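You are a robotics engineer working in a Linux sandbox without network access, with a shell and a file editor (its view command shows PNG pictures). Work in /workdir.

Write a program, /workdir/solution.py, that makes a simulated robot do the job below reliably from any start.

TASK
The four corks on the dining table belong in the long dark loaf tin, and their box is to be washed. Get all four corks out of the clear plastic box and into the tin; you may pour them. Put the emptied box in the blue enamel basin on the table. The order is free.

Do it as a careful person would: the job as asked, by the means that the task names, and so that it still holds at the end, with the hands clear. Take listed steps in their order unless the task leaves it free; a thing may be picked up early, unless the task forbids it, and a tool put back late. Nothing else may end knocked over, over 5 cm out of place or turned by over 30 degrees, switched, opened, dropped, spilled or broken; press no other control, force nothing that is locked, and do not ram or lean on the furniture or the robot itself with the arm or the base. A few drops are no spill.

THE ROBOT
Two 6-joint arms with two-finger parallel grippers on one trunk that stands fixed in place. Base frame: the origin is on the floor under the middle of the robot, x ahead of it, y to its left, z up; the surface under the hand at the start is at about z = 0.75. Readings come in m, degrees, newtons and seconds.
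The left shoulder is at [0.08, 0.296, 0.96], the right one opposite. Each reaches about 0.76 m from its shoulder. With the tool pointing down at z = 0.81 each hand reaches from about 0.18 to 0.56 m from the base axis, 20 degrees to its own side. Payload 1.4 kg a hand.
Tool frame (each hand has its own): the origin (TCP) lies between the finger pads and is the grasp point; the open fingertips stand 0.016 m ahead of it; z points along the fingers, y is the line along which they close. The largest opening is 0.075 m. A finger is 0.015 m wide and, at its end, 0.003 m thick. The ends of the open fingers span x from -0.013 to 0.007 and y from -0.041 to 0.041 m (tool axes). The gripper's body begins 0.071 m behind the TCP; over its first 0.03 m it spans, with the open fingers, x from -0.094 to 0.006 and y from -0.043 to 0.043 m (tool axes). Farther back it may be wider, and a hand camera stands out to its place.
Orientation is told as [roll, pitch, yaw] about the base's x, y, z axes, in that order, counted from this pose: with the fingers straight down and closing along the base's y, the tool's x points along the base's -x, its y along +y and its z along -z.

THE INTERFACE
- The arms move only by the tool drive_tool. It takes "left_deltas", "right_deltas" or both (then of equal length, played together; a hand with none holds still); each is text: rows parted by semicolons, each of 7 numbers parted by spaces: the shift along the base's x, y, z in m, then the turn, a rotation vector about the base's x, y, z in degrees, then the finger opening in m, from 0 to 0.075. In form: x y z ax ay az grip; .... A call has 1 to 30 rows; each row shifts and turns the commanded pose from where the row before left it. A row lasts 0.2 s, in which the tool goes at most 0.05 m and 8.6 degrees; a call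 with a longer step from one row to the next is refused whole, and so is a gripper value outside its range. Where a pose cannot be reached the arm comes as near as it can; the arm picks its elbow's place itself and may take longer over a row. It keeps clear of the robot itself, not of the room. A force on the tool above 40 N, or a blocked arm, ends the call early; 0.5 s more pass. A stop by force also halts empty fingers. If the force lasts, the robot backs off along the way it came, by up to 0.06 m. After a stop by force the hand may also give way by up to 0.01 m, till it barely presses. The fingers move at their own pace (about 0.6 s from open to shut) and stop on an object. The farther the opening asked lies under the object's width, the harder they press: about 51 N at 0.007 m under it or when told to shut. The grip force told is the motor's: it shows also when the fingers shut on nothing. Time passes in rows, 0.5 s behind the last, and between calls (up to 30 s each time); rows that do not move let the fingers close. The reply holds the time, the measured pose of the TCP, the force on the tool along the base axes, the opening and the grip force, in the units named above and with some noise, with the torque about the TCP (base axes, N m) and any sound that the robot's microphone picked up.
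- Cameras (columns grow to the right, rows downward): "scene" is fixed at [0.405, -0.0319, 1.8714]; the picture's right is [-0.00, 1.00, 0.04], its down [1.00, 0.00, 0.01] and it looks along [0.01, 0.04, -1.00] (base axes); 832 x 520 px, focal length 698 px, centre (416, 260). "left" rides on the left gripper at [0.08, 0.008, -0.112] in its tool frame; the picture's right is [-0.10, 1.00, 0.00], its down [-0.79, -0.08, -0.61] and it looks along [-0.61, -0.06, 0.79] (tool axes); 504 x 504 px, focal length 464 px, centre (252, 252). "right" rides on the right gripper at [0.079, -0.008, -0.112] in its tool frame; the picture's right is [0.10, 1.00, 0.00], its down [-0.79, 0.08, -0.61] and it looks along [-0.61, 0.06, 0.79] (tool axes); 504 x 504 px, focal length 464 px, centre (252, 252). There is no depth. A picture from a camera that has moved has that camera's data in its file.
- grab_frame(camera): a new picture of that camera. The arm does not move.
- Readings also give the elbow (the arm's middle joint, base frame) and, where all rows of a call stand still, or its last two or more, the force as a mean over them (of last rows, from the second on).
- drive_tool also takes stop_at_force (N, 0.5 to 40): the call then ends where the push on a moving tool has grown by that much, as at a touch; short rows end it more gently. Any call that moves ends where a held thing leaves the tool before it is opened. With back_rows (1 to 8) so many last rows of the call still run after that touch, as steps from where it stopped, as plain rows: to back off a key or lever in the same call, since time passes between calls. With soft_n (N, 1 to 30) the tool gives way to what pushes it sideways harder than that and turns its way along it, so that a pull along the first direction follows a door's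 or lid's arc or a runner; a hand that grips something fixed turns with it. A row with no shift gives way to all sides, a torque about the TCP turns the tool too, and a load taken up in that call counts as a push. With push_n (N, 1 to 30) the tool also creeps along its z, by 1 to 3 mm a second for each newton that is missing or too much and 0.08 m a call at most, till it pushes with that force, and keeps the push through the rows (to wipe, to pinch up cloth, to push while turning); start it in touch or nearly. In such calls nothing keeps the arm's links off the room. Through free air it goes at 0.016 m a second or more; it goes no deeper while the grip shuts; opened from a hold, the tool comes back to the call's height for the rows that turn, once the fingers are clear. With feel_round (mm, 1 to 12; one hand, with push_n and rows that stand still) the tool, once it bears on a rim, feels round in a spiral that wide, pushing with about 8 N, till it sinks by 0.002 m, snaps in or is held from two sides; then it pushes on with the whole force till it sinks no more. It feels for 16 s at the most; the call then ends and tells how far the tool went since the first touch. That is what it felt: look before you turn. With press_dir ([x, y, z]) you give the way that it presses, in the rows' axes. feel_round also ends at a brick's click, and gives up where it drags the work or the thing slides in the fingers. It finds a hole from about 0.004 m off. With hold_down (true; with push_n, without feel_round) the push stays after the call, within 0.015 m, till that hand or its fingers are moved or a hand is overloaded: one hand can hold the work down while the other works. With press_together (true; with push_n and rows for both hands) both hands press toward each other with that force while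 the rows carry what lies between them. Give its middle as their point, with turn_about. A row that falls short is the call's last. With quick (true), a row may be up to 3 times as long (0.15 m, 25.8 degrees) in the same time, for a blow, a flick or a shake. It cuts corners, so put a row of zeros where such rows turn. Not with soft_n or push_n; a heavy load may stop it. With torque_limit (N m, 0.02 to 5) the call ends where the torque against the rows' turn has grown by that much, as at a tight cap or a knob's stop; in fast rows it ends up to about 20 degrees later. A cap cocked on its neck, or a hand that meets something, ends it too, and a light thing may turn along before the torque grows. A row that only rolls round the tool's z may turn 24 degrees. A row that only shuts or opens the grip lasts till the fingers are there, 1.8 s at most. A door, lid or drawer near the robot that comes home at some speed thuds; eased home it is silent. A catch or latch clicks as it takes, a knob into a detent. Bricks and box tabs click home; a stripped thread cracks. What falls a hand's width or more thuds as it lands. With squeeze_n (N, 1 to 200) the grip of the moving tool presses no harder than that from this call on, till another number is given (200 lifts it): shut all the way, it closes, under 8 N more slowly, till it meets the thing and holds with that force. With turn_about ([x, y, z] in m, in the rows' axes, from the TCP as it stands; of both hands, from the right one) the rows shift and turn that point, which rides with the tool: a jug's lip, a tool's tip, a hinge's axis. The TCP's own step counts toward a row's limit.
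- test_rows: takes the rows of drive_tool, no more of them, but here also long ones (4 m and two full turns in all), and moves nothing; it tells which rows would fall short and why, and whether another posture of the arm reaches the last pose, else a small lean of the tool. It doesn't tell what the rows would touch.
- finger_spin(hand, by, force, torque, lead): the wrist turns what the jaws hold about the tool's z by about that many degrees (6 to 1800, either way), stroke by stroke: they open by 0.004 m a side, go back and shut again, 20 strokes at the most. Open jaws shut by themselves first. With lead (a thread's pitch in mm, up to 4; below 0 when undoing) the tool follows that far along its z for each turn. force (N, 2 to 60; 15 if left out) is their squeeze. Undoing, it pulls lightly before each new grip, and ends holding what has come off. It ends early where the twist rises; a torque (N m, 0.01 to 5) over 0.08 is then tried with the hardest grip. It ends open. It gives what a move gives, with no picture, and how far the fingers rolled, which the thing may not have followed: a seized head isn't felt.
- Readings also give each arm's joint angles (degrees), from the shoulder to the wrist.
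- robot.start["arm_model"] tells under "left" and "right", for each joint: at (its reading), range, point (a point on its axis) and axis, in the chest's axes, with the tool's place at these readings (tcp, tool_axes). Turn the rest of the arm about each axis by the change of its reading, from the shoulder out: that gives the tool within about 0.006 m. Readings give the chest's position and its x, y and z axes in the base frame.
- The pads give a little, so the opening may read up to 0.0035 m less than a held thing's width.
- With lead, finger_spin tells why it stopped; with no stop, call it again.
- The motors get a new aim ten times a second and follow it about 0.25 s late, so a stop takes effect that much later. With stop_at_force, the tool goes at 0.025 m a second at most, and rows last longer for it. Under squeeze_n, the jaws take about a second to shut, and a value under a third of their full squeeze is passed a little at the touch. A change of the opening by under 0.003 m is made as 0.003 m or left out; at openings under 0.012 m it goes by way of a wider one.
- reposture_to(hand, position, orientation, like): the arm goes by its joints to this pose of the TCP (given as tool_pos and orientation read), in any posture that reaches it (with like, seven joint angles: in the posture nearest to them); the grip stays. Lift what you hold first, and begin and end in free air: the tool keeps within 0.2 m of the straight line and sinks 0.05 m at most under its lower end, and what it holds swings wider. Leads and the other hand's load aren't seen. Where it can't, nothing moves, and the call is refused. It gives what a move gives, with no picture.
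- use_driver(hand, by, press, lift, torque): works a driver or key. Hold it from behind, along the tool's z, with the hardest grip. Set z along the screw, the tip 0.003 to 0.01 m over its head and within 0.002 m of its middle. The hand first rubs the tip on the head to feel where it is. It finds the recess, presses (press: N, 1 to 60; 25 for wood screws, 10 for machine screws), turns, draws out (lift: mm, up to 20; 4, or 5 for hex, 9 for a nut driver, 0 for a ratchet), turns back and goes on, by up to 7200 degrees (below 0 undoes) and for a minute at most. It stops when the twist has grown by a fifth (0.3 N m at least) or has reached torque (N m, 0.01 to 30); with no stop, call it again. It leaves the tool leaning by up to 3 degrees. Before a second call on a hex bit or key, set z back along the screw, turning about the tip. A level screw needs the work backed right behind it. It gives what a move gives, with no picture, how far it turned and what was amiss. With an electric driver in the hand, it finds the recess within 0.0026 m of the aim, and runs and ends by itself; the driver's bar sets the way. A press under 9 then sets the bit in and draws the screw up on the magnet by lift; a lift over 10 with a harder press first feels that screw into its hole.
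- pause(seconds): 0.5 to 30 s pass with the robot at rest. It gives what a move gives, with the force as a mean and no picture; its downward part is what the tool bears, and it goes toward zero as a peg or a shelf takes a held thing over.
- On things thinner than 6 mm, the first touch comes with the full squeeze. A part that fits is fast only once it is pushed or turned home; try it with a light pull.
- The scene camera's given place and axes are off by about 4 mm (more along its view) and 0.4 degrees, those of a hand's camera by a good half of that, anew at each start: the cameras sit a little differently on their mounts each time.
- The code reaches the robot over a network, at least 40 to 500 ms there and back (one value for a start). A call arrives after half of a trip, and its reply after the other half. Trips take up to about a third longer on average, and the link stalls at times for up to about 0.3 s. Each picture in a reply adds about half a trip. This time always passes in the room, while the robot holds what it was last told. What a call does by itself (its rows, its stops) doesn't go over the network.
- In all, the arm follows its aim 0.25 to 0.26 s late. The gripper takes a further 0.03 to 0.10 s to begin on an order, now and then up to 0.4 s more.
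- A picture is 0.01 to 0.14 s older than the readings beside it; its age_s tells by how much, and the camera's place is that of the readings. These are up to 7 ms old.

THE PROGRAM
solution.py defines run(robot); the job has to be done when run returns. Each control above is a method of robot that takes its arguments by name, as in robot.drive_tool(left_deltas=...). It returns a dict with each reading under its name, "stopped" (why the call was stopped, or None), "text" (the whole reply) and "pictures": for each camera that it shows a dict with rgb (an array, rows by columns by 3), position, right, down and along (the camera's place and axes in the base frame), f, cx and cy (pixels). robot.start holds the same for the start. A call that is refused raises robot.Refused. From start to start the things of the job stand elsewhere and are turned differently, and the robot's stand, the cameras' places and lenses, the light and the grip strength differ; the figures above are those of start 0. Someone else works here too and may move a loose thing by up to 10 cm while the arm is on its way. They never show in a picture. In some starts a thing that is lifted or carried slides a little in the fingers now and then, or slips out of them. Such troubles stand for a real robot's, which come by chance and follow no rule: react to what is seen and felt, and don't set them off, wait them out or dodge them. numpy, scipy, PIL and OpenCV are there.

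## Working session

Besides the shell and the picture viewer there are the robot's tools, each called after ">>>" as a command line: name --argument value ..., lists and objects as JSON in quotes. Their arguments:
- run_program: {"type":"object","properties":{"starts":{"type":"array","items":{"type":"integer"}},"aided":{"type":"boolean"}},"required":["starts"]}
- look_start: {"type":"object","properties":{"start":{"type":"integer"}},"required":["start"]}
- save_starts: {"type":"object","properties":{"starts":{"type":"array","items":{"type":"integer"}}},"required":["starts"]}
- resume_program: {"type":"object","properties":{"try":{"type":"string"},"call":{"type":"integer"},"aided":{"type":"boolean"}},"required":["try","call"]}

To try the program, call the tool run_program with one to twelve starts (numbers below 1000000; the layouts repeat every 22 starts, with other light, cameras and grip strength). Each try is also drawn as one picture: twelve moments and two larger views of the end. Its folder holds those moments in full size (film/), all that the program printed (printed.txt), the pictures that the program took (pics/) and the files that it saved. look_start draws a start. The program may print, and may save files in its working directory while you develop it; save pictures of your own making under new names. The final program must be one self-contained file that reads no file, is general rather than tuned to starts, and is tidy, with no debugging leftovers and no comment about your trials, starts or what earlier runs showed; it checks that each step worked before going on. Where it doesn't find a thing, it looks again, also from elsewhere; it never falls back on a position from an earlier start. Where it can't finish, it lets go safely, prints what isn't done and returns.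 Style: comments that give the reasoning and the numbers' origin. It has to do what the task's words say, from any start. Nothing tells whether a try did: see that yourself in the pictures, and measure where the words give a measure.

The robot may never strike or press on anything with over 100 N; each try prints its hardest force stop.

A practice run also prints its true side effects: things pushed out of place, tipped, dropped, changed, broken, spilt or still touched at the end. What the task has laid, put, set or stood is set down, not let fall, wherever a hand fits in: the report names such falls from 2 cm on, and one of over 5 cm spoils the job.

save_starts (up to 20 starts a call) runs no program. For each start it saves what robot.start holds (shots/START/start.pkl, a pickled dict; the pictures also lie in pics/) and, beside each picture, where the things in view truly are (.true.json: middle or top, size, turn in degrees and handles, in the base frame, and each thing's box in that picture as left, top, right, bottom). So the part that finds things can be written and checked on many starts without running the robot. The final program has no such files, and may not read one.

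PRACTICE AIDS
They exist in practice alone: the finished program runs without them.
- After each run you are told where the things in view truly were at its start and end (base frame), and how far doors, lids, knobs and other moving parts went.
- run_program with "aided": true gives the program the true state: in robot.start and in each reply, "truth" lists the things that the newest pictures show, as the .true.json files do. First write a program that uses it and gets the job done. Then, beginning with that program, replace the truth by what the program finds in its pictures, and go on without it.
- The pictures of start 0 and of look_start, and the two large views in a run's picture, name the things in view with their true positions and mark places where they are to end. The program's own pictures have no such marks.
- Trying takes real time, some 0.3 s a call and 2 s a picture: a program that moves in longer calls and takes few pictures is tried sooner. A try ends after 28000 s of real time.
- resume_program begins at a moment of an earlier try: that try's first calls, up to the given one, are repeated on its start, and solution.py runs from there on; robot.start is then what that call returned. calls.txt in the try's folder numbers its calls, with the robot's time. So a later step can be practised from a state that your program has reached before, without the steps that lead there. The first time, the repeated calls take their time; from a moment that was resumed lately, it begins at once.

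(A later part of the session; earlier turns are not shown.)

>>> run_program --starts '[999331]' --aided true

```text
start 999331: the program ran to its end; ended at 314 s after 229 calls; force stops 0; side effects: none; picture: runs/019_start999331/film.png
truly, at the start (base frame, m): cork middle [0.5, 0.01, 0.768], turned 90.0 degrees; loaf tin middle [0.432, -0.296, 0.785], turned 91.0 degrees; cork middle [0.5, 0.07, 0.768], turned 90.0 degrees; cork middle [0.44, 0.01, 0.768], turned 90.0 degrees; cork middle [0.44, 0.07, 0.768], turned 90.0 degrees; food box middle [0.47, 0.04, 0.785], turned 90.0 degrees; enamel basin middle [0.49, 0.3, 0.786], turned 90.0 degrees
truly, at the end (base frame, m): cork middle [0.412, 0.087, 0.768], turned 115.0 degrees; loaf tin middle [0.432, -0.296, 0.785], turned 91.0 degrees; cork middle [0.441, 0.085, 0.768], turned 159.0 degrees; cork middle [0.408, 0.028, 0.768], turned 178.0 degrees; cork middle [0.409, 0.056, 0.768], turned 156.0 degrees; food box middle [0.456, 0.039, 0.785], turned 87.0 degrees; enamel basin middle [0.49, 0.3, 0.786], turned 90.0 degrees; napkin middle [0.41, -0.55, 0.752], its own corners [[0.486, -0.627, 0.751], [0.487, -0.62, 0.752], [0.482, -0.622, 0.753], [0.48, -0.623, 0.754]], 26% lying open; fork middle [0.55, -0.53, 0.752], turned 90.0 degrees
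0 | 11 | 73:k9 F49 w2.1 d5 | 74:k10 F50 w2.1 d5 | 75:k11 F50 w2.1 d6 | 76:k12 F50 w2.1 d5 | 78:k14 F50 w2.1 d5 | 83:k8 F50 w2.1 d5 | 84:k7 F50 w2.1 d7 | 85:k6 F50 w2.1 d7 | 86:k5 F50 w2.1 d6 | 92:k1 F50 w2.2 d10
1 | 0
2 | 0
```

```bash
cd /workdir && ls && cat build.sh && wc -l src/*.py && cat src/a_head.py src/b_vision.py
```

```text
build.sh
dev
pics
runs
shots
show.py
solution.py
src
src_v2
start0
#!/bin/bash
# build.sh [extra dev files...]
cd /workdir; cat src/a_head.py src/b_vision.py src/c_corks.py src/d_arm.py src/e_job.py "$@" > solution.py; python3 -c "import solution" && wc -l solution.py
  124 src/a_head.py
  127 src/b_vision.py
   56 src/c_corks.py
  178 src/d_arm.py
  497 src/e_job.py
  982 total
"""Pour the four corks from the clear box into the loaf tin, then stand the box in the basin.

The box leaves no room for a finger between a cork and its wall, so one hand pinches a wall
and pours over a corner. Tin and basin are each in reach of one arm only, so the box is stood
on the table in between and taken up by the other hand. Every step begins with a fresh survey
of the table, which is also the check on the step before.

Lengths are in metres and angles in degrees, in the base frame unless said otherwise.
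"""
from collections import Counter, namedtuple

import cv2
import numpy as np
from scipy import ndimage
from scipy.spatial import KDTree
from scipy.spatial.transform import Rotation

UP = np.array([0.0, 0.0, 1.0])
FLAT = np.array([1.0, 1.0, 0.0])
TABLE = 0.75
HEIGHT = 0.07                   # box, tin and basin are all this high
RIM = TABLE + HEIGHT
BASIN_SEAT = 0.024              # the box's corners meet the bowl this far above the table
CORKS = 4
CORK_RADIUS, CORK_HEIGHT = 0.016, 0.028

# A vessel seen from above is a rounded rectangle: half its sides, its corner radius, the turn
# after which it looks the same, and how much of its wall shows (tin and basin overhang theirs).
Shape = namedtuple("Shape", "name half corner symmetry wall")
BOX = Shape("box", (0.065, 0.065), 0.018, 90, HEIGHT)
TIN = Shape("tin", (0.125, 0.065), 0.016, 180, 0.0)
BASIN = Shape("basin", (0.124, 0.124), 0.124, 1, 0.0)
# Where a vessel stands: the middle of its rim, its turn, and how well the picture fits that.
Place = namedtuple("Place", "shape at yaw fit")
# A position and a set of axes (as columns), or equally shaped stacks of them.
Pose = namedtuple("Pose", "at axes")


class Setback(Exception):
    """A step did not work; it may be tried again after a new survey."""


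class Stuck(Exception):
    """The job cannot go on."""


# ---------------------------------------------------------------------------- geometry

def norm(vectors):
    return np.linalg.norm(vectors, axis=-1)


def dot(a, b):
    return (a * b).sum(-1)


def wrap(angle, period=360):
    return (angle + period / 2) % period - period / 2


def distances(points, others):
    """From each point to the nearest of the others, seen from above; inf if there are none."""
    return KDTree(others[:, :2]).query(points[..., :2])[0]


def grid(*values):
    """All combinations of the given values, one a row."""
    return np.stack(np.meshgrid(*values, indexing="ij"), -1).reshape(-1, len(values))


def rotation(vectors):
    """Rotation matrices for rotation vectors."""
    matrices = Rotation.from_rotvec(vectors.reshape(-1, 3), degrees=True).as_matrix()
    return matrices.reshape(vectors.shape + (3,))


def rotation_between(start, end):
    """The rotation vectors that turn the axes start into the axes end."""
    change = end @ start.swapaxes(-1, -2)
    vectors = Rotation.from_matrix(change.reshape(-1, 3, 3)).as_rotvec(degrees=True)
    return vectors.reshape(change.shape[:-1])


def turn(angle, axis=UP):
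    return rotation(np.multiply.outer(angle, axis))


def carried(pose, points):
    """Points given in a pose's own axes, in the base frame."""
    return pose.at[..., None, :] + points @ pose.axes.swapaxes(-1, -2)


def shifted(pose, shift):
    return Pose(pose.at + shift, pose.axes)


def part(poses, index):
    return Pose(poses.at[index], poses.axes[index])


def outside_by(place, points):
    """How far points lie outside a vessel's outline, seen from above (below 0: inside)."""
    over = np.abs((points - place.at) @ turn(place.yaw))[..., :2] - place.shape.half
    over += place.shape.corner
    return norm(np.maximum(over, 0)) + np.minimum(over.max(-1), 0) - place.shape.corner


def outline(shape, spacing):
    """Evenly spaced points round the rim in the vessel's own axes, and their outward normals."""
    normals = turn(np.arange(0.5, 361))[..., 0]
    centres = np.sign(normals) * ([*shape.half, 0] - shape.corner * FLAT)
    points = centres + shape.corner * normals
    along = np.r_[0, norm(np.diff(points, axis=0)).cumsum()]
    wanted = np.linspace(0, along[-1], round(along[-1] / spacing), endpoint=False)
    return [np.stack([np.interp(wanted, along, column) for column in rows.T], -1)
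            for rows in (points, normals)]


def box_hull(pose, margin):
    """The corners of a block round the box, whose rim has the given pose."""
    half = BOX.half[0] + margin
    return carried(pose, grid([-half, half], [-half, half], [-HEIGHT - margin, margin]))


# ---------------------------------------------------------------------------- seeing

# The part of the table that the arms can work on.
X_RANGE, Y_RANGE = (0.16, 0.76), (-0.62, 0.62)
# A vessel in plain view fits by 0.8 to 1, an outline that shares only two sides with it by 0.6.
GOOD_FIT = 0.65
WOOD_RED = 165                  # pictures are scaled until the table's red has this level
CELL = 0.002                    # a little over one pixel of the scene camera
SHARP = 13                      # levels from cell to cell; the table's grain and glare reach 10
CORK_AREA = 0.00093             # what a cork covers, top and side, in the scene camera's view


def warmth_of(colours):
    """0.8 for the wood, 0.3 where it glares, 0.1 for grey and -0.6 for the blue enamel."""
    return (colours[..., 0] - colours[..., 2]) / (colours[..., 0] + colours[..., 2] + 10)


class View:
    """One picture, without the parts of it that the given convex bodies hide."""

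    def __init__(self, picture, bodies):
        self.eye = np.array(picture["position"])
        self.axes = np.array([picture["right"], picture["down"], picture["along"]])
        self.focal, self.centre = picture["f"], np.array([picture["cx"], picture["cy"]])
        self.rgb = np.array(picture["rgb"], np.float32)
        red, green, blue = self.rgb.transpose(2, 0, 1)
        wood = (red > 2 * blue) & (red > 1.3 * green) & (red > 60)
        if wood.any():
            self.rgb *= WOOD_RED / np.median(red[wood])
        self.hidden = self.cover(bodies)
        self.cue_cache = {}

    def project(self, points):
        local = (points - self.eye) @ self.axes.T
        pixels = self.centre + self.focal * local[..., :2] / np.maximum(local[..., 2:], 0.01)
        return pixels.astype(np.float32)

    def cover(self, bodies):
        """The pixels in which convex bodies, each given by its corners, appear."""
        mask = np.zeros(self.rgb.shape[:2], np.uint8)
        for corners in bodies:
            cv2.fillConvexPoly(mask, cv2.convexHull(self.project(corners).astype(np.int32)), 1)
        return mask > 0

    def colours(self, blur):
        """The picture smoothed over this length on the table; NaN where it is hidden."""
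        pixels = blur * self.focal * abs(self.axes[2, 2]) / (self.eye[2] - RIM)
        smooth = cv2.GaussianBlur(self.rgb, (0, 0), max(0.5, pixels))
        smooth[self.hidden] = np.nan
        return smooth

    def sample(self, image, points):
        """An image's values where a table of points appears; NaN outside the picture."""
        return cv2.remap(image, self.project(points), None, cv2.INTER_LINEAR,
                         borderValue=(np.nan,) * 4)

    def cues(self, shape, blur):
        """Two images: one that steps up by 1 or more into the vessel, and its likely inside."""
        if (shape, blur) not in self.cue_cache:
            colours = self.colours(blur)
            (red, green, blue), warmth = colours.transpose(2, 0, 1), warmth_of(colours)
            if shape is BOX:        # clear plastic adds a white veil, which shows most in blue
                step = np.log(blue + 40) / 0.12
                inside = (red > 115) & (red > green + 4) & (warmth < 0.5)
            elif shape is TIN:
                step = -np.log(np.maximum(warmth, 0.05) + 0.15) / 0.25
                inside = (red < 125) & (np.abs(warmth - 0.1) < 0.3)
            else:
                step = np.clip(-warmth, -0.1, 0.4) / 0.15
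                inside = warmth < 0.25      # blue, or grey where the box sits in it
            self.cue_cache[shape, blur] = step, np.where(np.isnan(red), red, inside)
        return self.cue_cache[shape, blur]

    def fit(self, shape, poses, gap, plain=True):
        """For each pose of the rim, how well the picture shows the vessel there (up to 1), and
        the share of its outline in view. The picture is read this gap inside and outside the
        outline. Only a vessel that stands plain on the table has its inside colour checked."""
        step, inside = self.cues(shape, gap / 3)
        rim, normals = outline(shape, 2.5 * gap)
        points = carried(poses, rim)
        normals = normals @ poses.axes.swapaxes(-1, -2)
        # A wall that faces the camera shows down to its foot, which then is the outline.
        facing = dot(self.eye - points, normals) > 0
        points = points - facing[..., None] * shape.wall * poses.axes[..., None, :, 2]
        # tanh keeps one harsh edge from outvoting the rest of the outline.
        edges = np.tanh(self.sample(step, points - gap * normals)
                        - self.sample(step, points + gap * normals))
        seen = np.isfinite(edges).mean(-1)
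        # What is hidden counts a quarter against a pose, so a mere scrap of outline cannot win.
        fit = np.nan_to_num(edges).mean(-1) / (0.75 * seen + 0.25)
        if plain:
            votes = self.sample(inside, carried(poses, 0.6 * rim[::2] - HEIGHT / 2 * UP))
            share = (np.nansum(votes, -1) + 0.5) / (np.isfinite(votes).sum(-1) + 1)
            fit *= np.minimum(1, share / 0.6)       # corks and glints may take the rest
        return fit, seen

    def refine(self, shape, pose, reach, plain=True):
        """Slide and turn a pose by up to about reach to fit best: shift, turn, fit, share seen."""
        best = np.zeros(3)
        for size, gap in ((reach / 3, 0.005), (0.002, 0.003), (0.001, 0.0025)):
            steps = np.arange(-3, 4) * size
            # 1 mm at the rim of these vessels is about half a degree.
            trials = best + grid(steps, steps, 500 * steps if shape.symmetry > 1 else [0])
            poses = Pose(pose.at + trials * FLAT, turn(trials[:, 2]) @ pose.axes)
            fit, seen = self.fit(shape, poses, gap, plain)
            index = fit.argmax()
            best = trials[index]
        return best * FLAT, best[2], fit[index], seen[index]

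    def find(self, shape, near=None):
        """The best place for a vessel anywhere on the table, or else near and level with a point:
        a coarse search, and then its best few results refined."""
        plain = near is None
        spots = grid(np.arange(*X_RANGE, 0.01), np.arange(*Y_RANGE, 0.01), [RIM])
        if not plain:
            spots = near + grid(*[np.arange(-4, 5) * 0.01] * 2, [0])
        yaws = np.arange(0.0, shape.symmetry, 10)
        fits = np.array([self.fit(shape, Pose(spots, turn(yaw)), 0.009, plain)[0] for yaw in yaws])
        places = []
        for _ in range(6):
            row, column = np.unravel_index(fits.argmax(), fits.shape)
            at, yaw = spots[column], yaws[row]
            fits[:, norm(spots - at) < 0.025] = -1
            shift, twist, fit, _ = self.refine(shape, Pose(at, turn(yaw)), 0.012, plain)
            places.append(Place(shape, at + shift, yaw + twist, fit))
        return max(places, key=lambda place: place.fit)
```

```bash
cd /workdir && cat src/c_corks.py src/d_arm.py
```

```text
    def from_above(self, level):
        """A table of points a CELL apart at this level, their colours, and how sharply these
        change: grain, glare and shadows stay under 1, the outlines of things go well over it."""
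        xs, ys = np.arange(*X_RANGE, CELL), np.arange(*Y_RANGE, CELL)
        points = grid(xs, ys, [level]).reshape(len(xs), len(ys), 3)
        colours = self.sample(self.colours(0.0012), points)
        change = np.hypot(*np.gradient(colours, axis=(0, 1))).max(-1)
        return points, colours, np.nan_to_num(change) / SHARP

    def along_sight(self, points, level):
        """Where the lines of sight to these points cross a level."""
        return points + (self.eye - points) * (level - points[..., 2:]) / (self.eye - points)[..., 2:]

    def corks_in(self, place):
        """How many corks show in a vessel, by the area of each patch warmer than its floor."""
        points, colours, _ = self.from_above(place.at[2] - HEIGHT + 0.7 * CORK_HEIGHT)
        inside = np.maximum(outside_by(place, points),
                            outside_by(place, self.along_sight(points, place.at[2]))) < -0.008
        chroma = colours[..., 0] - colours[..., 2]
        inside &= np.isfinite(chroma)
        if not inside.any():
            return 0
        # Corks are 35 to 90 levels warmer than either floor, which itself varies by under 20.
        warm = inside & (chroma > np.median(chroma[inside]) + 24)
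        counts = np.bincount(ndimage.label(warm)[0][warm]) * CELL ** 2 / CORK_AREA
        # A wall may hide up to two thirds of a cork.
        return int(np.maximum(np.rint(counts[counts > 0.3]), 1).sum())

    def cork_like(self, least):
        """The spots that are tan with a sharp outline of a cork's size, scoring least or more
        out of 1. They are given at the height of a cork on the table, the best first."""
        points, colours, sharp = self.from_above(TABLE + CORK_HEIGHT / 2)
        red, green, blue = colours.transpose(2, 0, 1)
        # Cork runs from a warmth of 0.2 in the light to 0.55 in the shade.
        tan = ((np.abs(warmth_of(colours) - 0.39) < 0.22) & (red > 90)
               & (green - blue > 0.45 * (red - blue)) & (green < 0.87 * red))
        radii = CELL * np.hypot(*np.mgrid[-12:13, -12:13])
        ring, disc = np.abs(radii - CORK_RADIUS) < 0.0015, radii < 0.75 * CORK_RADIUS
        outlines = ndimage.maximum_filter(np.tanh(sharp ** 2), 3)
        score = (cv2.filter2D(outlines, -1, ring / ring.sum())
                 * cv2.filter2D(tan.astype(np.float32), -1, disc / disc.sum()))
        spots = []
        while score.max() >= least:
            near = norm(points - points.reshape(-1, 3)[score.argmax()]) < 1.5 * CORK_RADIUS
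            peak = near & (score >= 0.9 * score.max())
            spots.append(points[peak].mean(0))
            score[near] = 0
        return np.reshape(spots, (-1, 3))

    def bare_round(self, spots, ignored=()):
        """How far the table is bare round each spot: the distance to the nearest outline, be it a
        thing's or the table's own, that is not one of the ignored bodies."""
        points, _, sharp = self.from_above(TABLE)
        excused = self.sample(self.cover(ignored).astype(np.float32), points) > 0
        return distances(spots, points[(sharp > 1) & ~excused])

# ---------------------------------------------------------------------------- arms

TOOL_DOWN = np.diag([-1.0, 1.0, -1.0])      # the tool's axes at orientation [0, 0, 0]
WIDE = 0.075
# Corners of the hand in tool axes, from the gripper's data and its pictures. A finger is a
# wedge (y: its thickness); the camera stands out on the side that is low when the hand leans.
FINGER = np.array([[0.007, 0.003, 0.016], [-0.004, 0.003, 0.016], [0.009, 0.012, -0.029],
                   [-0.053, 0.016, -0.039], [0.012, 0.024, -0.056], [-0.094, 0.024, -0.056]])
PALM = grid([-0.094, 0.012], [-0.06, 0.06], [-0.06, -0.1])
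CAMERA = grid([0.063, 0.097], [-0.03, 0.03], [-0.1, -0.14])
BALL = np.r_[grid([-1, 1], [-1, 1], [-1, 1]) / np.sqrt(3), np.eye(3), -np.eye(3)]
TRUNK = 0.14                    # the wrist stays ahead of this x, clear of the robot's own body
ENOUGH = 3                      # the least room (see Arm.room) that a planned pose must have

Posture = namedtuple("Posture", "joints shoulder elbow cuff wrist motor")


def leaning(yaw, lean):
    """Tool axes with the fingers leaning forward from straight down, towards the heading yaw."""
    return turn(yaw) @ turn(lean, [0, -1, 0]) @ TOOL_DOWN


def fingers(opening):
    return [(FINGER + [0, opening / 2, 0]) * [1, sign, 1] for sign in (1, -1)]


def strain(room):
    """The cost of a pose: about 0 with room to spare, 1 with none, and huge with too little."""
    return np.exp(-np.maximum(room, -20) / 5) + 100 * (room < ENOUGH)


class Arm:
    """One arm: which poses it can take, and driving it through them."""

    def __init__(self, robot, side):
        self.robot, self.side = robot, side
        self.read(robot.start)
        self.aim, self.grip = self.pose, WIDE
        self.outward = 1 if side == "left" else -1
        # Beside the trunk, where the arm hides nothing of the table from the scene camera.
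        self.rest = Pose(np.array([0.22, 0.49 * self.outward, 1.02]),
                         leaning(45 * self.outward, 10))

        # The model lists a third joint that this arm lacks. The other six are a turn about the
        # vertical, three pitch joints in one upright plane, a sideways swing and a roll.
        model, chest = robot.start["arm_model"][side], np.array(robot.start["chest position"])
        joints, self.limits, points, axes = (np.delete(model[key], 2, 0)
                                             for key in ("at", "range", "point", "axis"))
        points, tool = points + chest, Pose(model["tcp"] + chest, np.transpose(model["tool_axes"]))
        wrist = points[4] + axes[4] * dot(points[5] - points[4], axes[4])
        self.pivot = points[0] * FLAT + points[1] * UP
        self.lengths = norm(np.diff([self.pivot, *points[1:4], wrist], axis=0))
        self.wrist_offset = (wrist - tool.at) @ tool.axes
        plain = self.posture(tool).joints
        out, left, _ = turn(plain[0]).T
        self.signs = np.sign(dot(axes, np.array([UP, left, left, left, out, -tool.axes[:, 2]])))
        self.zeros = joints - self.signs * plain

    # ---- kinematics

    def posture(self, pose):
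        """Inverse kinematics with the elbow up, in plain geometric angles."""
        offset, upper, fore, link = self.lengths
        wrist = pose.at + pose.axes @ self.wrist_offset
        out = (wrist - self.pivot) * FLAT
        out /= norm(out)[..., None]
        left, ahead = np.cross(UP, out), pose.axes[..., 2]

        def dipping(angle):
            return np.cos(angle)[..., None] * out - np.sin(angle)[..., None] * UP

        pitch = np.pi / 2 - np.arctan2(dot(ahead, out), -ahead[..., 2])
        swing_axis = np.cross(left, dipping(pitch))
        shoulder, cuff = self.pivot + offset * out, wrist - link * dipping(pitch)
        span = cuff - shoulder
        bend = np.arccos(np.clip((dot(span, span) - upper ** 2 - fore ** 2) / (2 * upper * fore),
                                 -1, 1))
        dip = (np.arctan2(-span[..., 2], dot(span, out))
               - np.arctan2(fore * np.sin(bend), upper + fore * np.cos(bend)))
        joints = [np.arctan2(out[..., 1], out[..., 0]), dip, bend, pitch - dip - bend,
                  np.arcsin(np.clip(dot(ahead, left), -1, 1)),
                  np.arctan2(dot(pose.axes[..., 1], swing_axis),
                             dot(pose.axes[..., 0], swing_axis))]
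        return Posture(np.degrees(np.stack(joints, -1)), shoulder,
                       shoulder + upper * dipping(dip), cuff, wrist, wrist + 0.07 * swing_axis)

    def room(self, pose, vessels=(), floor=TABLE, opening=0.0):
        """Degrees left to the nearest joint stop. Each 2 mm between the hand and the floor level,
        the trunk or one of the vessels counts as a degree too, and the least of all is given."""
        posture = self.posture(pose)
        joints = self.signs * posture.joints + self.zeros
        margin = np.minimum(joints - self.limits[:, 0], self.limits[:, 1] - joints)
        # The last 15 degrees before a straight elbow give next to no reach.
        margin[..., 2] = np.minimum(margin[..., 2], posture.joints[..., 2] - 15)
        housings = np.stack([posture.cuff, posture.wrist, posture.motor], -2) - 0.04 * UP
        hand = carried(pose, np.concatenate([*fingers(opening), PALM, CAMERA]))
        points = np.concatenate([hand, housings], -2)
        gap = np.minimum(points[..., 2].min(-1) - floor, housings[..., 0].min(-1) - TRUNK)
        for place in vessels:
            gap = np.minimum(gap, np.hypot(np.maximum(outside_by(place, points), 0),
                                           np.maximum(points[..., 2] - RIM, 0)).min(-1))
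        return np.minimum(margin.min(-1), gap / 0.002)

    def route(self, start, end):
        """Poses from start to end along an arc about the shoulder. A straight line would often
        leave the arm's reach; on the arc a level box also stays level."""
        def polar(pose):
            wrist = pose.at + pose.axes @ self.wrist_offset - self.pivot
            heading = np.degrees(np.arctan2(wrist[..., 1], wrist[..., 0]))
            return heading, (turn(-heading) @ wrist[..., None])[..., 0], turn(-heading) @ pose.axes

        (heading0, wrist0, axes0), (heading1, wrist1, axes1) = polar(start), polar(end)
        shares = np.linspace(0, 1, 11)[1:]
        swing = turn(heading0 + np.multiply.outer(shares, heading1 - heading0))
        wrist = wrist0 + np.multiply.outer(shares, wrist1 - wrist0)
        axes = swing @ rotation(np.multiply.outer(shares, rotation_between(axes0, axes1))) @ axes0
        return Pose(self.pivot + (swing @ wrist[..., None])[..., 0] - axes @ self.wrist_offset, axes)

    def bodies(self, pose, opening, own_camera=False):
        """Convex bodies that hold the arm, padded by the centimetre that the readings are off."""
        if own_camera:          # the hand's camera sees only the hand, and moves with it
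            return [carried(pose, (corners[:, None] + 0.004 * BALL).reshape(-1, 3))
                    for corners in (*fingers(opening), PALM)]
        bodies = [carried(pose, (corners[:, None] + 0.014 * BALL).reshape(-1, 3))
                  for corners in (*fingers(opening), PALM, CAMERA)]
        _, shoulder, elbow, cuff, wrist, motor = self.posture(pose)
        palm = carried(pose, PALM).mean(0)
        bracket = cuff + motor - wrist
        links = ((shoulder, elbow), (elbow, cuff), (cuff, bracket), (bracket, motor),
                 (motor, wrist), (wrist, palm))
        return bodies + [np.r_[a + 0.055 * BALL, b + 0.055 * BALL] for a, b in links]

    # ---- motion

    def read(self, reply):
        angles = Rotation.from_euler("xyz", reply[self.side + "_orientation"], degrees=True)
        self.pose = Pose(np.array(reply[self.side + "_tool_pos"]), angles.as_matrix() @ TOOL_DOWN)
        self.opening = reply[self.side + "_grip_width"]

    def drive(self, poses=None, grip=None, pace=1.0, rest=1, **options):
        """Drive through the poses (pace 1: 0.15 m or 40 degrees a second), then rest some rows."""
        poses = self.aim if poses is None else poses
        self.grip = self.grip if grip is None else grip
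        rows, last = [], self.aim
        for pose in map(Pose, poses.at.reshape(-1, 3), poses.axes.reshape(-1, 3, 3)):
            shift, twist = pose.at - last.at, rotation_between(last.axes, pose.axes)
            count = max(1, int(np.ceil(max(norm(shift) / 0.03, norm(twist) / 8) / pace)))
            rows += [[*shift / count, *twist / count, self.grip]] * count
            last = pose
        rows += [[0] * 6 + [self.grip]] * rest
        for first in range(0, len(rows), 30):       # a call takes 30 rows at most
            text = "; ".join(" ".join(f"{value:.5f}" for value in row)
                             for row in rows[first:first + 30])
            reply = self.robot.drive_tool(**{self.side + "_deltas": text}, **options)
            self.read(reply)
            if reply["stopped"] or "out of reach" in reply["text"]:
                self.aim = self.pose        # the robot's own aim falls back to where it stands
                raise Setback(f"the {self.side} arm stopped: {reply['stopped'] or 'out of reach'}")
        self.aim = last

    def travel(self, pose, grip=None):
        self.drive(self.route(self.aim, pose), grip)

    def rise(self, height):
        """Go straight up until the tool is at least this high."""
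        if self.aim.at[2] < height:
            self.drive(shifted(self.aim, (height - self.aim.at[2]) * UP), pace=0.7)

    def settle(self, at):
        """Bring the reading to a point and return what is still missing. The soft joints stop up
        to a centimetre short of their aim, so the aim is moved by what the reading lacks. Two
        such moves press with some 15 N at most on whatever is in the way."""
        self.drive(shifted(self.aim, at - self.pose.at), pace=0.5)
        if norm(at - self.pose.at) > 0.003:
            self.drive(shifted(self.aim, np.clip(at - self.pose.at, -0.008, 0.008)), pace=0.25)
        return at - self.pose.at
```

```bash
cd /workdir && cat src/e_job.py
```

```text
# ---------------------------------------------------------------------------- planning

# The pinched wall runs along the box's x, with the box on the hand's left (side 1) or right (-1).
Grip = namedtuple("Grip", "arm yaw side lean")
# Camera and readings together can be off by 22 mm; this opening still straddles the wall then.
STRADDLE = 0.06
# The box is carried with its foot 4 cm over the rims; lag and sag take half of that.
LIFT = 0.11
HOVER = 0.075                   # the fingers and the hand's camera are clear of all rims here
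# Cork slides on plastic at a slope of 17 to 36 degrees, that is at a tip of 107 to 126. With the
# hand leaning by 60 degrees, the wrist reaches the last tip with some degrees to spare.
TIPS = np.linspace(0, 126, 17)
LAST_SAFE_TIP = 10              # up to this one of TIPS the wall still slopes back into the box
POUR_LEANS = (60,)
CARRY_LEANS = (30, 40, 50)
# Tipped this far askew, the box gathers the corks to a stream 8 cm wide, but does not yet heap
# them up in its corner, from where the upper ones would fly too far.
SPOUT = 25
FLIGHT = 0.04                   # the corks pass the tin's rim 1.5 to 6 cm ahead of the lip
OVER_CORK = 0.008 * UP          # from a cork's middle to the tool: the fingertips clear the table
BETWEEN_ARMS = np.array([0.44, 0.04, RIM])      # well within the reach of both


def pinch_point(grip):
    """The tool in the box's axes: 13 mm under the rim, so that the inner finger stays above the
    corks, and 10 mm past the wall's middle, so that the hand's camera clears the wall behind."""
    return np.array([0.01, -grip.side * (BOX.half[1] - 0.001), -0.013])


def hand_for(grip, box):
    return Pose(box.at + box.axes @ pinch_point(grip), box.axes @ leaning(0, grip.lean))


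def box_held(grip):
    """Where the box is by the arm's readings."""
    axes = grip.arm.pose.axes @ leaning(0, grip.lean).T
    return Pose(grip.arm.pose.at - axes @ pinch_point(grip), axes)


def plan_pour(grip, start, tin):
    """The cost and the poses, one for each of TIPS, of a pour into the middle of the tin.

    The stream fits the tin from any side. So the box's heading is free, and it is changed evenly
    during the pour as suits the wrist."""
    spout = turn(grip.side * SPOUT)[:, 0]
    # The middle of the stream, as far out as the box's leading corner.
    lip = spout * (outline(BOX, 0.002)[0] @ spout).max()
    headings = turn(np.arange(0, 360, 3))
    axes = headings @ turn(TIPS, np.cross(UP, spout))[:, None]
    # The lip sinks towards the tin's rim as the box's foot swings up; sag takes up to 2 cm more.
    heights = 0.024 + (LIFT - 0.029) * np.maximum(np.cos(np.radians(TIPS)), 0)
    lips = tin.at - FLIGHT * headings @ spout + heights[:, None, None] * UP
    poses = hand_for(grip, Pose(lips - axes @ lip, axes))
    # The shakers, the highest things near the tin, stand about this much over its rim.
    strains = strain(grip.arm.room(poses, floor=RIM + 0.012))
    strains[0] = strain(grip.arm.room(grip.arm.route(start, part(poses, 0)))).max(0)
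    choices = grid(np.arange(len(headings)), np.arange(-30, 31))    # first heading, its change
    columns = np.rint(choices[:, :1] + choices[:, 1:] * TIPS / TIPS[-1]).astype(int) % len(headings)
    rows = np.arange(len(TIPS))
    costs = strains[rows, columns].sum(-1) + 0.0003 * choices[:, 1] ** 2
    return costs.min(), part(poses, (rows, columns[costs.argmin()]))


def plan_putting(grip, start, spots, vessels):
    """For each spot (of the rim's middle), the cost and the pose of putting the box down there."""
    arm = grip.arm
    yaws = grip.yaw + np.arange(-90, 91, 10)
    axes = np.broadcast_to(turn(yaws)[:, None], (len(yaws), len(spots), 3, 3))
    down = hand_for(grip, Pose(spots, axes))
    over = Pose(down.at * FLAT + start.at * UP, down.axes)
    costs = (strain(arm.room(down, vessels, opening=0.03))
             + strain(arm.room(arm.route(start, over))).max(0)
             + 0.00002 * (yaws[:, None] - grip.yaw) ** 2)
    return costs.min(0), part(down, (costs.argmin(0), np.arange(len(spots))))


def plan_reaching(arm, start, spots, opening, vessels, view, ignored=()):
    """The cost and the pose of reaching down to the best of some spots, to take or leave a cork."""
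    index, yaws, leans = grid(range(len(spots)), np.arange(-180, 180, 10), (0, 10, 20, 30)).T
    down = Pose(spots[index], leaning(yaws, leans))
    over = Pose(down.at * FLAT + (RIM + HOVER) * UP, down.axes)
    # Things other than the vessels are known only by their outlines, and taken to be as high.
    hand = carried(down, np.concatenate([*fingers(opening), PALM, CAMERA, [[0, 0, 0]]]))
    aside = np.min([view.bare_round(hand, ignored),
                    *(np.abs(outside_by(place, hand)) for place in vessels)], 0)
    gaps = np.hypot(aside, np.maximum(hand[..., 2] - RIM, 0)).min(-1)
    costs = (strain(arm.room(down, floor=TABLE - 0.01, opening=opening))
             + strain(arm.room(arm.route(start, over))).max(0)
             + 3 * np.exp(-gaps / 0.01) + 0.005 * leans)
    return costs.min(), part(down, costs.argmin())


# ---------------------------------------------------------------------------- the job

class Job:
    def __init__(self, robot):
        self.robot = robot
        self.arms = [Arm(robot, "right"), Arm(robot, "left")]
        self.held = None                # the Grip, while a hand holds the box
        self.cork_arm = None            # the arm that holds a cork
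        self.overview = None            # the scene camera's view at the last survey
        self.lookalikes = None          # what looked like a cork while all four were in the box
        self.places = {}                # by shape
        self.corks = {BOX: 0, TIN: 0}
        self.strays = []                # the middles of corks that are in neither
        self.tries = Counter()

    # ---- looking

    def look(self, camera="scene"):
        bodies = [body for arm in self.arms if camera in ("scene", arm.side)
                  for body in arm.bodies(arm.pose, arm.opening, camera == arm.side)]
        if self.held:
            bodies.append(box_hull(box_held(self.held), 0.015))
        return View(self.robot.grab_frame(camera=camera)["pictures"][camera], bodies)

    def views(self):
        """The scene camera's view, and after that, as far as needed, views from each hand."""
        yield self.overview
        for arm in self.arms:
            # As high as the wrist can point the camera down from: in and back out, nearer.
            for reach, inward in ((0.33, -15), (0.33, 15), (0.33, 45), (0.22, 35), (0.22, 0)):
                heading = -inward * arm.outward
                at = arm.pivot * FLAT + turn(heading) @ [reach, 0, 1.02]
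                arm.travel(Pose(at, leaning(heading, 10)), WIDE)
                yield self.look(arm.side)
            self.park(arm)

    def survey(self):
        """With the arms out of the way, find the vessels and account for the corks."""
        self.overview = self.look()
        self.places, self.corks, self.strays = {}, {BOX: 0, TIN: 0}, []
        for view in self.views():
            for shape in (BASIN, TIN, BOX):
                self.locate(shape, view)
            if len(self.places) < 3:
                continue
            if self.lookalikes is None:
                spots = self.overview.cork_like(0.4)
                self.lookalikes = spots[outside_by(self.places[BOX], spots) > 0]
            if not self.corks[BOX]:
                self.strays = self.find_strays(view)
            if self.corks[BOX] or self.strays or self.corks[TIN] >= CORKS:
                break
        for arm in self.arms:
            self.park(arm)
        missing = [shape.name for shape in (BASIN, TIN, BOX) if shape not in self.places]
        if missing:
            raise Stuck("cannot find the " + " or the ".join(missing))

    def locate(self, shape, view):
        """Note where a view shows a vessel that has not been found yet, and the corks in it."""
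        place = view.find(shape)
        if shape is BOX and BASIN in self.places:
            seated = view.find(BOX, self.places[BASIN].at + BASIN_SEAT * UP)
            if seated.fit > place.fit or outside_by(self.places[BASIN], place.at) < 0:
                place = seated
        # Seen at a slant, the gleaming end of the tin can pass for the box.
        if place.fit < GOOD_FIT or (shape is BOX and TIN in self.places
                                    and outside_by(self.places[TIN], place.at) < 0):
            return
        if shape is TIN:        # each view may show corks that the others hide
            self.corks[TIN] = max(self.corks[TIN], view.corks_in(place))
        if shape in self.places:
            return
        if view is not self.overview:
            # A hand's camera is good to 4 cm. Told where to look, the scene camera does better
            # even with a poor fit. That fit is kept to compare its later pictures with.
            closer = self.overview.find(shape, place.at)
            view, place = ((self.overview, closer) if closer.fit > 0.45
                           else (view, place._replace(fit=0)))
        self.places[shape] = place
        if shape is BOX:
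            self.corks[BOX] = view.corks_in(place)

    def find_strays(self, view):
        """Corks outside the vessels. A cork in the open scores over 0.9 and cutlery up to 0.8, so
        a clear one is believed even if a heap in the tin has been counted as all four."""
        strays = []
        for spot in view.cork_like(0.7 if self.corks[TIN] < CORKS else 0.85):
            on_rim = view.along_sight(spot, RIM + CORK_HEIGHT / 2)
            gap = min(outside_by(place, spot) for place in self.places.values())
            if abs(outside_by(self.places[TIN], on_rim) + 0.003) < 0.008:
                strays.append(on_rim)
            # A hand's camera is only asked about the strip that a vessel hides from above.
            elif (gap > 0 and (view is self.overview or gap < 0.05)
                  and distances(spot, self.lookalikes) > 0.025):
                strays.append(spot)
        return strays

    def follow(self, shape, view):
        """Whether the view shows a vessel away from its known place; if so, note the new one."""
        old, new = self.places[shape], view.find(shape)
        turned = abs(wrap(new.yaw - old.yaw, shape.symmetry))
        # A half hidden outline fits to about 5 mm and 4 degrees.
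        moved = new.fit >= GOOD_FIT and (norm((new.at - old.at) * FLAT) > 0.01 or turned > 8)
        if moved:
            self.places[shape] = new
        return moved

    def has_moved(self, shape):
        """Look whether someone has moved a vessel. It is a setback if it is gone, or half hidden
        at a new place."""
        view, old = self.look(), self.places[shape]
        if self.follow(shape, view):
            return True
        _, _, fit, seen = view.refine(shape, Pose(old.at, turn(old.yaw)), 0.003)
        # A mere scrap of outline between the arm's parts proves nothing either way.
        if seen > 0.1 and fit < 0.6 * old.fit * seen:
            raise Setback(f"the {shape.name} is no longer where it was")
        return False

    # ---- handling the box

    def park(self, arm):
        if norm(arm.aim.at - arm.rest.at) > 0.001:
            arm.rise(RIM + LIFT)
            arm.travel(arm.rest)

    def choose_grip(self, leans, onward):
        """The best arm and wall for taking the box and going on as onward(grip, start) costs."""
        box, others = self.places[BOX], (self.places[TIN], self.places[BASIN])
        rim = carried(Pose(box.at, turn(box.yaw)), outline(BOX, 0.02)[0])
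        options = []
        for arm in self.arms:
            for quarter, side, lean in grid(range(4), (1, -1), leans):
                grip = Grip(arm, box.yaw + 90 * quarter, side, lean)
                down = hand_for(grip, Pose(box.at, turn(grip.yaw)))
                up = shifted(down, LIFT * UP)
                start = arm.aim if arm.aim.at[2] > up.at[2] else up
                room = min(arm.room(down, others, TABLE - 0.01, STRADDLE),
                           arm.room(arm.route(start, up)).min())
                if room >= ENOUGH:
                    # The hand should leave the box in sight, in case someone moves it.
                    cover = self.overview.cover(arm.bodies(shifted(down, HOVER * UP), STRADDLE))
                    hidden = np.nan_to_num(self.overview.sample(cover.astype(np.float32), rim[None]))
                    options.append((3 * strain(room) + 4 * hidden.mean() ** 2 + onward(grip, up),
                                    grip))
        cost, grip = min(options, key=lambda option: option[0], default=(np.inf, None))
        return grip if cost < 100 else None

    def take_box(self, leans, onward):
        """Pinch a wall and lift the box. Returns the grip, or None if there is none that serves."""
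        for _ in range(5):
            grip = self.choose_grip(leans, onward)
            if grip is None:
                return None
            arm = grip.arm
            for other in self.arms:
                if other is not arm:
                    self.park(other)
            down = hand_for(grip, Pose(self.places[BOX].at, turn(grip.yaw)))
            arm.travel(shifted(down, LIFT * UP), STRADDLE)
            arm.drive(shifted(down, HOVER * UP))
            if not self.has_moved(BOX):
                missing = arm.settle(down.at)
                if not self.has_moved(BOX):
                    break
            arm.rise(down.at[2] + LIFT + 0.005)
        else:
            raise Setback("the box keeps moving")
        if norm(missing) > 0.008:
            raise Setback("a finger has landed on something")
        # In stages, so that the first finger to touch slides the box gently to the middle.
        arm.drive(grip=0.03, rest=1)
        arm.drive(grip=0.012, rest=1)
        arm.drive(grip=0.0, rest=2, squeeze_n=200)
        self.held = grip
        self.check_hold()
        arm.drive(shifted(down, LIFT * UP), pace=0.7)
        self.check_hold()
        return grip

    def holds_box(self):
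        # The wall reads 2 to 3 mm, fingers shut on nothing 0.
        return self.held is not None and 0.001 < self.held.arm.opening < 0.006

    def check_hold(self):
        if not self.holds_box():
            raise Setback("the box is not in the fingers")

    def put_down(self, down):
        """Lower the box until it stands, and only then let go."""
        arm = self.held.arm
        arm.settle(down.at - 0.002 * UP)
        arm.drive(grip=0.03, rest=3)
        self.held = None
        arm.rise(RIM + LIFT)

    def plan_standing(self, grip, start, views):
        """The cost and pose of standing the box on bare table, as near between the arms as can be.
        Within 10 cm of its old place, bare ground can only be table, as the edge would show."""
        box, others = self.places[BOX], (self.places[TIN], self.places[BASIN])
        steps = np.arange(-3, 4) * 0.025
        spots = box.at * FLAT + grid(steps, steps, [RIM])
        own = [box_hull(Pose(box.at, turn(box.yaw)), 0.012)]
        bare = np.min([view.bare_round(spots, own) for view in views], 0)
        # A corner is 85 mm from the box's middle. The old place will do if no other is bare.
        spots = spots[(bare > 0.095) | (norm((spots - box.at) * FLAT) < 0.001)]
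        costs, poses = plan_putting(grip, start, spots, others)
        gaps = np.min([outside_by(other, spots) for other in others], 0) - BOX.half[0]
        costs += 5 * norm(spots - BETWEEN_ARMS) + 3 * np.exp(-gaps / 0.025) + 100 * (gaps < 0.005)
        return costs.min(), part(poses, costs.argmin())

    def stand_box(self):
        grip, views = self.held, [self.overview, self.look()]
        grip.arm.rise(RIM + LIFT - 0.02)
        for _ in range(3):
            _, down = self.plan_standing(grip, grip.arm.aim, views)
            grip.arm.travel(shifted(down, LIFT * UP))
            self.check_hold()
            view = self.look()
            if not any([self.follow(TIN, view), self.follow(BASIN, view)]):
                break
        self.put_down(down)

    def bring_box_nearer(self):
        if self.take_box(CARRY_LEANS,
                         lambda *start: self.plan_standing(*start, [self.overview])[0]) is None:
            raise Stuck("neither hand can reach the box")
        self.stand_box()

    # ---- the steps

    def pour(self):
        grip = self.take_box(POUR_LEANS, lambda *start: plan_pour(*start, self.places[TIN])[0])
        if grip is None:
            return self.bring_box_nearer()
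        for _ in range(4):
            cost, path = plan_pour(grip, grip.arm.aim, self.places[TIN])
            if cost >= 100:
                raise Setback("the tin is out of reach with this grip")
            grip.arm.travel(part(path, 0))
            self.check_hold()
            if not self.has_moved(TIN) and self.tip(grip, path):
                break
        self.stand_box()

    def tip(self, grip, path):
        """Tip the box along the path and back. False if the tin was moved before any cork left."""
        arm = grip.arm
        try:
            arm.drive(part(path, slice(1, LAST_SAFE_TIP + 1)), rest=2)
            self.check_hold()
            if self.has_moved(TIN):
                return False
            # Slowly, so that the corks leave as soon as they slide, and at little speed.
            arm.drive(shifted(part(path, slice(LAST_SAFE_TIP, None)), arm.aim.at - arm.pose.at),
                      pace=0.2, rest=4)
            # Tugs of 24 mm a row act like 10 degrees more, and free any cork that still clings.
            tugs = np.multiply.outer([0.01, -0.014] * 4 + [0], box_held(grip).axes[:, 2])
            arm.drive(Pose(arm.aim.at + tugs, np.stack([arm.aim.axes] * len(tugs))), rest=4)
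            return True
        finally:
            reached = norm(rotation_between(arm.aim.axes, path.axes)).argmin()
            arm.drive(part(path, slice(reached, None, -1)))

    def plan_seating(self, grip, start):
        seat = self.places[BASIN].at + BASIN_SEAT * UP
        costs, poses = plan_putting(grip, start, seat[None], [self.places[TIN]])
        return costs[0], part(poses, 0)

    def box_to_basin(self):
        grip = self.take_box(CARRY_LEANS, lambda *start: self.plan_seating(*start)[0])
        if grip is None:
            return self.bring_box_nearer()
        arm = grip.arm
        for _ in range(4):
            cost, down = self.plan_seating(grip, arm.aim)
            if cost >= 100:
                raise Setback("the basin is out of reach with this grip")
            arm.travel(shifted(down, (LIFT - BASIN_SEAT) * UP))
            self.check_hold()
            if not self.has_moved(BASIN):
                return self.put_down(down)
        raise Setback("the basin keeps moving")

    def fetch_cork(self):
        """Pick up a cork that has bounced out, and set it down in the tin."""
        cork = self.strays[self.tries[self.fetch_cork] % len(self.strays)]
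        plans = []
        for arm in self.arms:
            cost, down = plan_reaching(arm, arm.aim, (cork + OVER_CORK)[None], STRADDLE,
                                       self.places.values(), self.overview,
                                       ignored=[cork + 1.8 * CORK_RADIUS * BALL])
            over = Pose(down.at * FLAT + (RIM + HOVER) * UP, down.axes)
            plans.append((cost + self.plan_leaving(arm, over)[0], arm, over))
        cost, arm, over = min(plans, key=lambda plan: plan[0])
        if cost >= 100:
            raise Setback("a cork lies out of reach")
        arm.travel(over, STRADDLE)
        # The hand's own camera shares the error of the readings, so that drops out from close by.
        for height in (0.08, 0.04):
            arm.settle(cork + OVER_CORK + height * UP)
            view = self.look(arm.side)
            spots = view.along_sight(view.cork_like(0.5), cork[2])
            if distances(cork, spots) > 0.04:
                raise Setback("the cork is no longer where it was")
            cork = spots[norm(spots - cork).argmin()]
        arm.settle(cork + OVER_CORK)
        arm.drive(grip=0.0, rest=8, squeeze_n=20)
        self.cork_arm = arm
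        if not self.holds_cork():
            raise Setback("the fingers have missed the cork")
        arm.rise(RIM + HOVER)
        self.leave_cork()

    def holds_cork(self):
        # A cork measures 24 to 40 mm, as it happens to be gripped, and reads 2 mm less.
        return self.cork_arm is not None and 0.018 < self.cork_arm.opening < 0.042

    def plan_leaving(self, arm, start):
        """The cost and pose of setting a cork down in a free part of the tin's floor."""
        tin = self.places[TIN]
        resting = tin.at + (0.004 + CORK_HEIGHT / 2 - HEIGHT) * UP + OVER_CORK
        spots = carried(Pose(resting, turn(tin.yaw)), grid(np.arange(-3, 4) * 0.02, [0], [0]))
        return plan_reaching(arm, start, spots, 0.045, [tin], self.overview)

    def leave_cork(self):
        arm = self.cork_arm
        for _ in range(4):
            if not self.holds_cork():
                raise Setback("the cork is not in the fingers")
            _, down = self.plan_leaving(arm, arm.aim)
            arm.travel(Pose(down.at * FLAT + (RIM + HOVER) * UP, down.axes))
            if not self.has_moved(TIN):
                break
        arm.settle(down.at)
        arm.drive(grip=0.045, rest=3)
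        self.cork_arm = None
        arm.rise(RIM + HOVER)

    # ---- the whole

    def free_hands(self):
        """Set down whatever a setback has left in a hand, and take both arms out of the way."""
        if self.holds_box():
            self.stand_box()
        if self.holds_cork():
            self.leave_cork()
        self.held = self.cork_arm = None
        for arm in self.arms:
            if arm.grip < 0.03:
                arm.drive(grip=0.03, rest=3)
            self.park(arm)

    def box_in_basin(self):
        return BOX in self.places and self.places[BOX].at[2] > RIM + BASIN_SEAT / 2

    def next_step(self):
        """The first step that is still needed and has not been tried too often, if any."""
        for step, needed in ((self.pour, self.corks[BOX]),
                             (self.box_to_basin, not self.corks[BOX] and not self.box_in_basin()),
                             (self.fetch_cork, self.strays)):
            if needed and self.tries[step] < TRIES:
                self.tries[step] += 1
                return step
        return None

    def undone(self):
        """What the last survey shows to be left of the job."""
        left = []
        in_tin = min(self.corks[TIN], CORKS - self.corks[BOX] - len(self.strays))
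        if in_tin < CORKS:
            left.append(f"only {max(in_tin, 0)} of the {CORKS} corks are seen in the tin")
        if not self.box_in_basin():
            left.append("the box is not seen in the basin")
        if self.holds_box() or self.holds_cork():
            left.append("a hand could not set down what it holds")
        return left


TRIES = 6                       # of each step: enough to fetch every cork, or for a few setbacks


def run(robot):
    job, stuck = Job(robot), False
    for _ in range(4 * TRIES):
        try:
            job.free_hands()
            if stuck:
                break
            job.survey()
            step = job.next_step()
            if step is None:
                break
            step()
        except (Setback, robot.Refused) as setback:
            print(f"Setback: {setback}.")
        except Stuck as reason:
            print(f"Giving up: {reason}.")
            stuck = True
    undone = job.undone()
    print("Not done: " + "; ".join(undone) + "." if undone
          else "Done: the corks are in the tin and the box is in the basin.")
```

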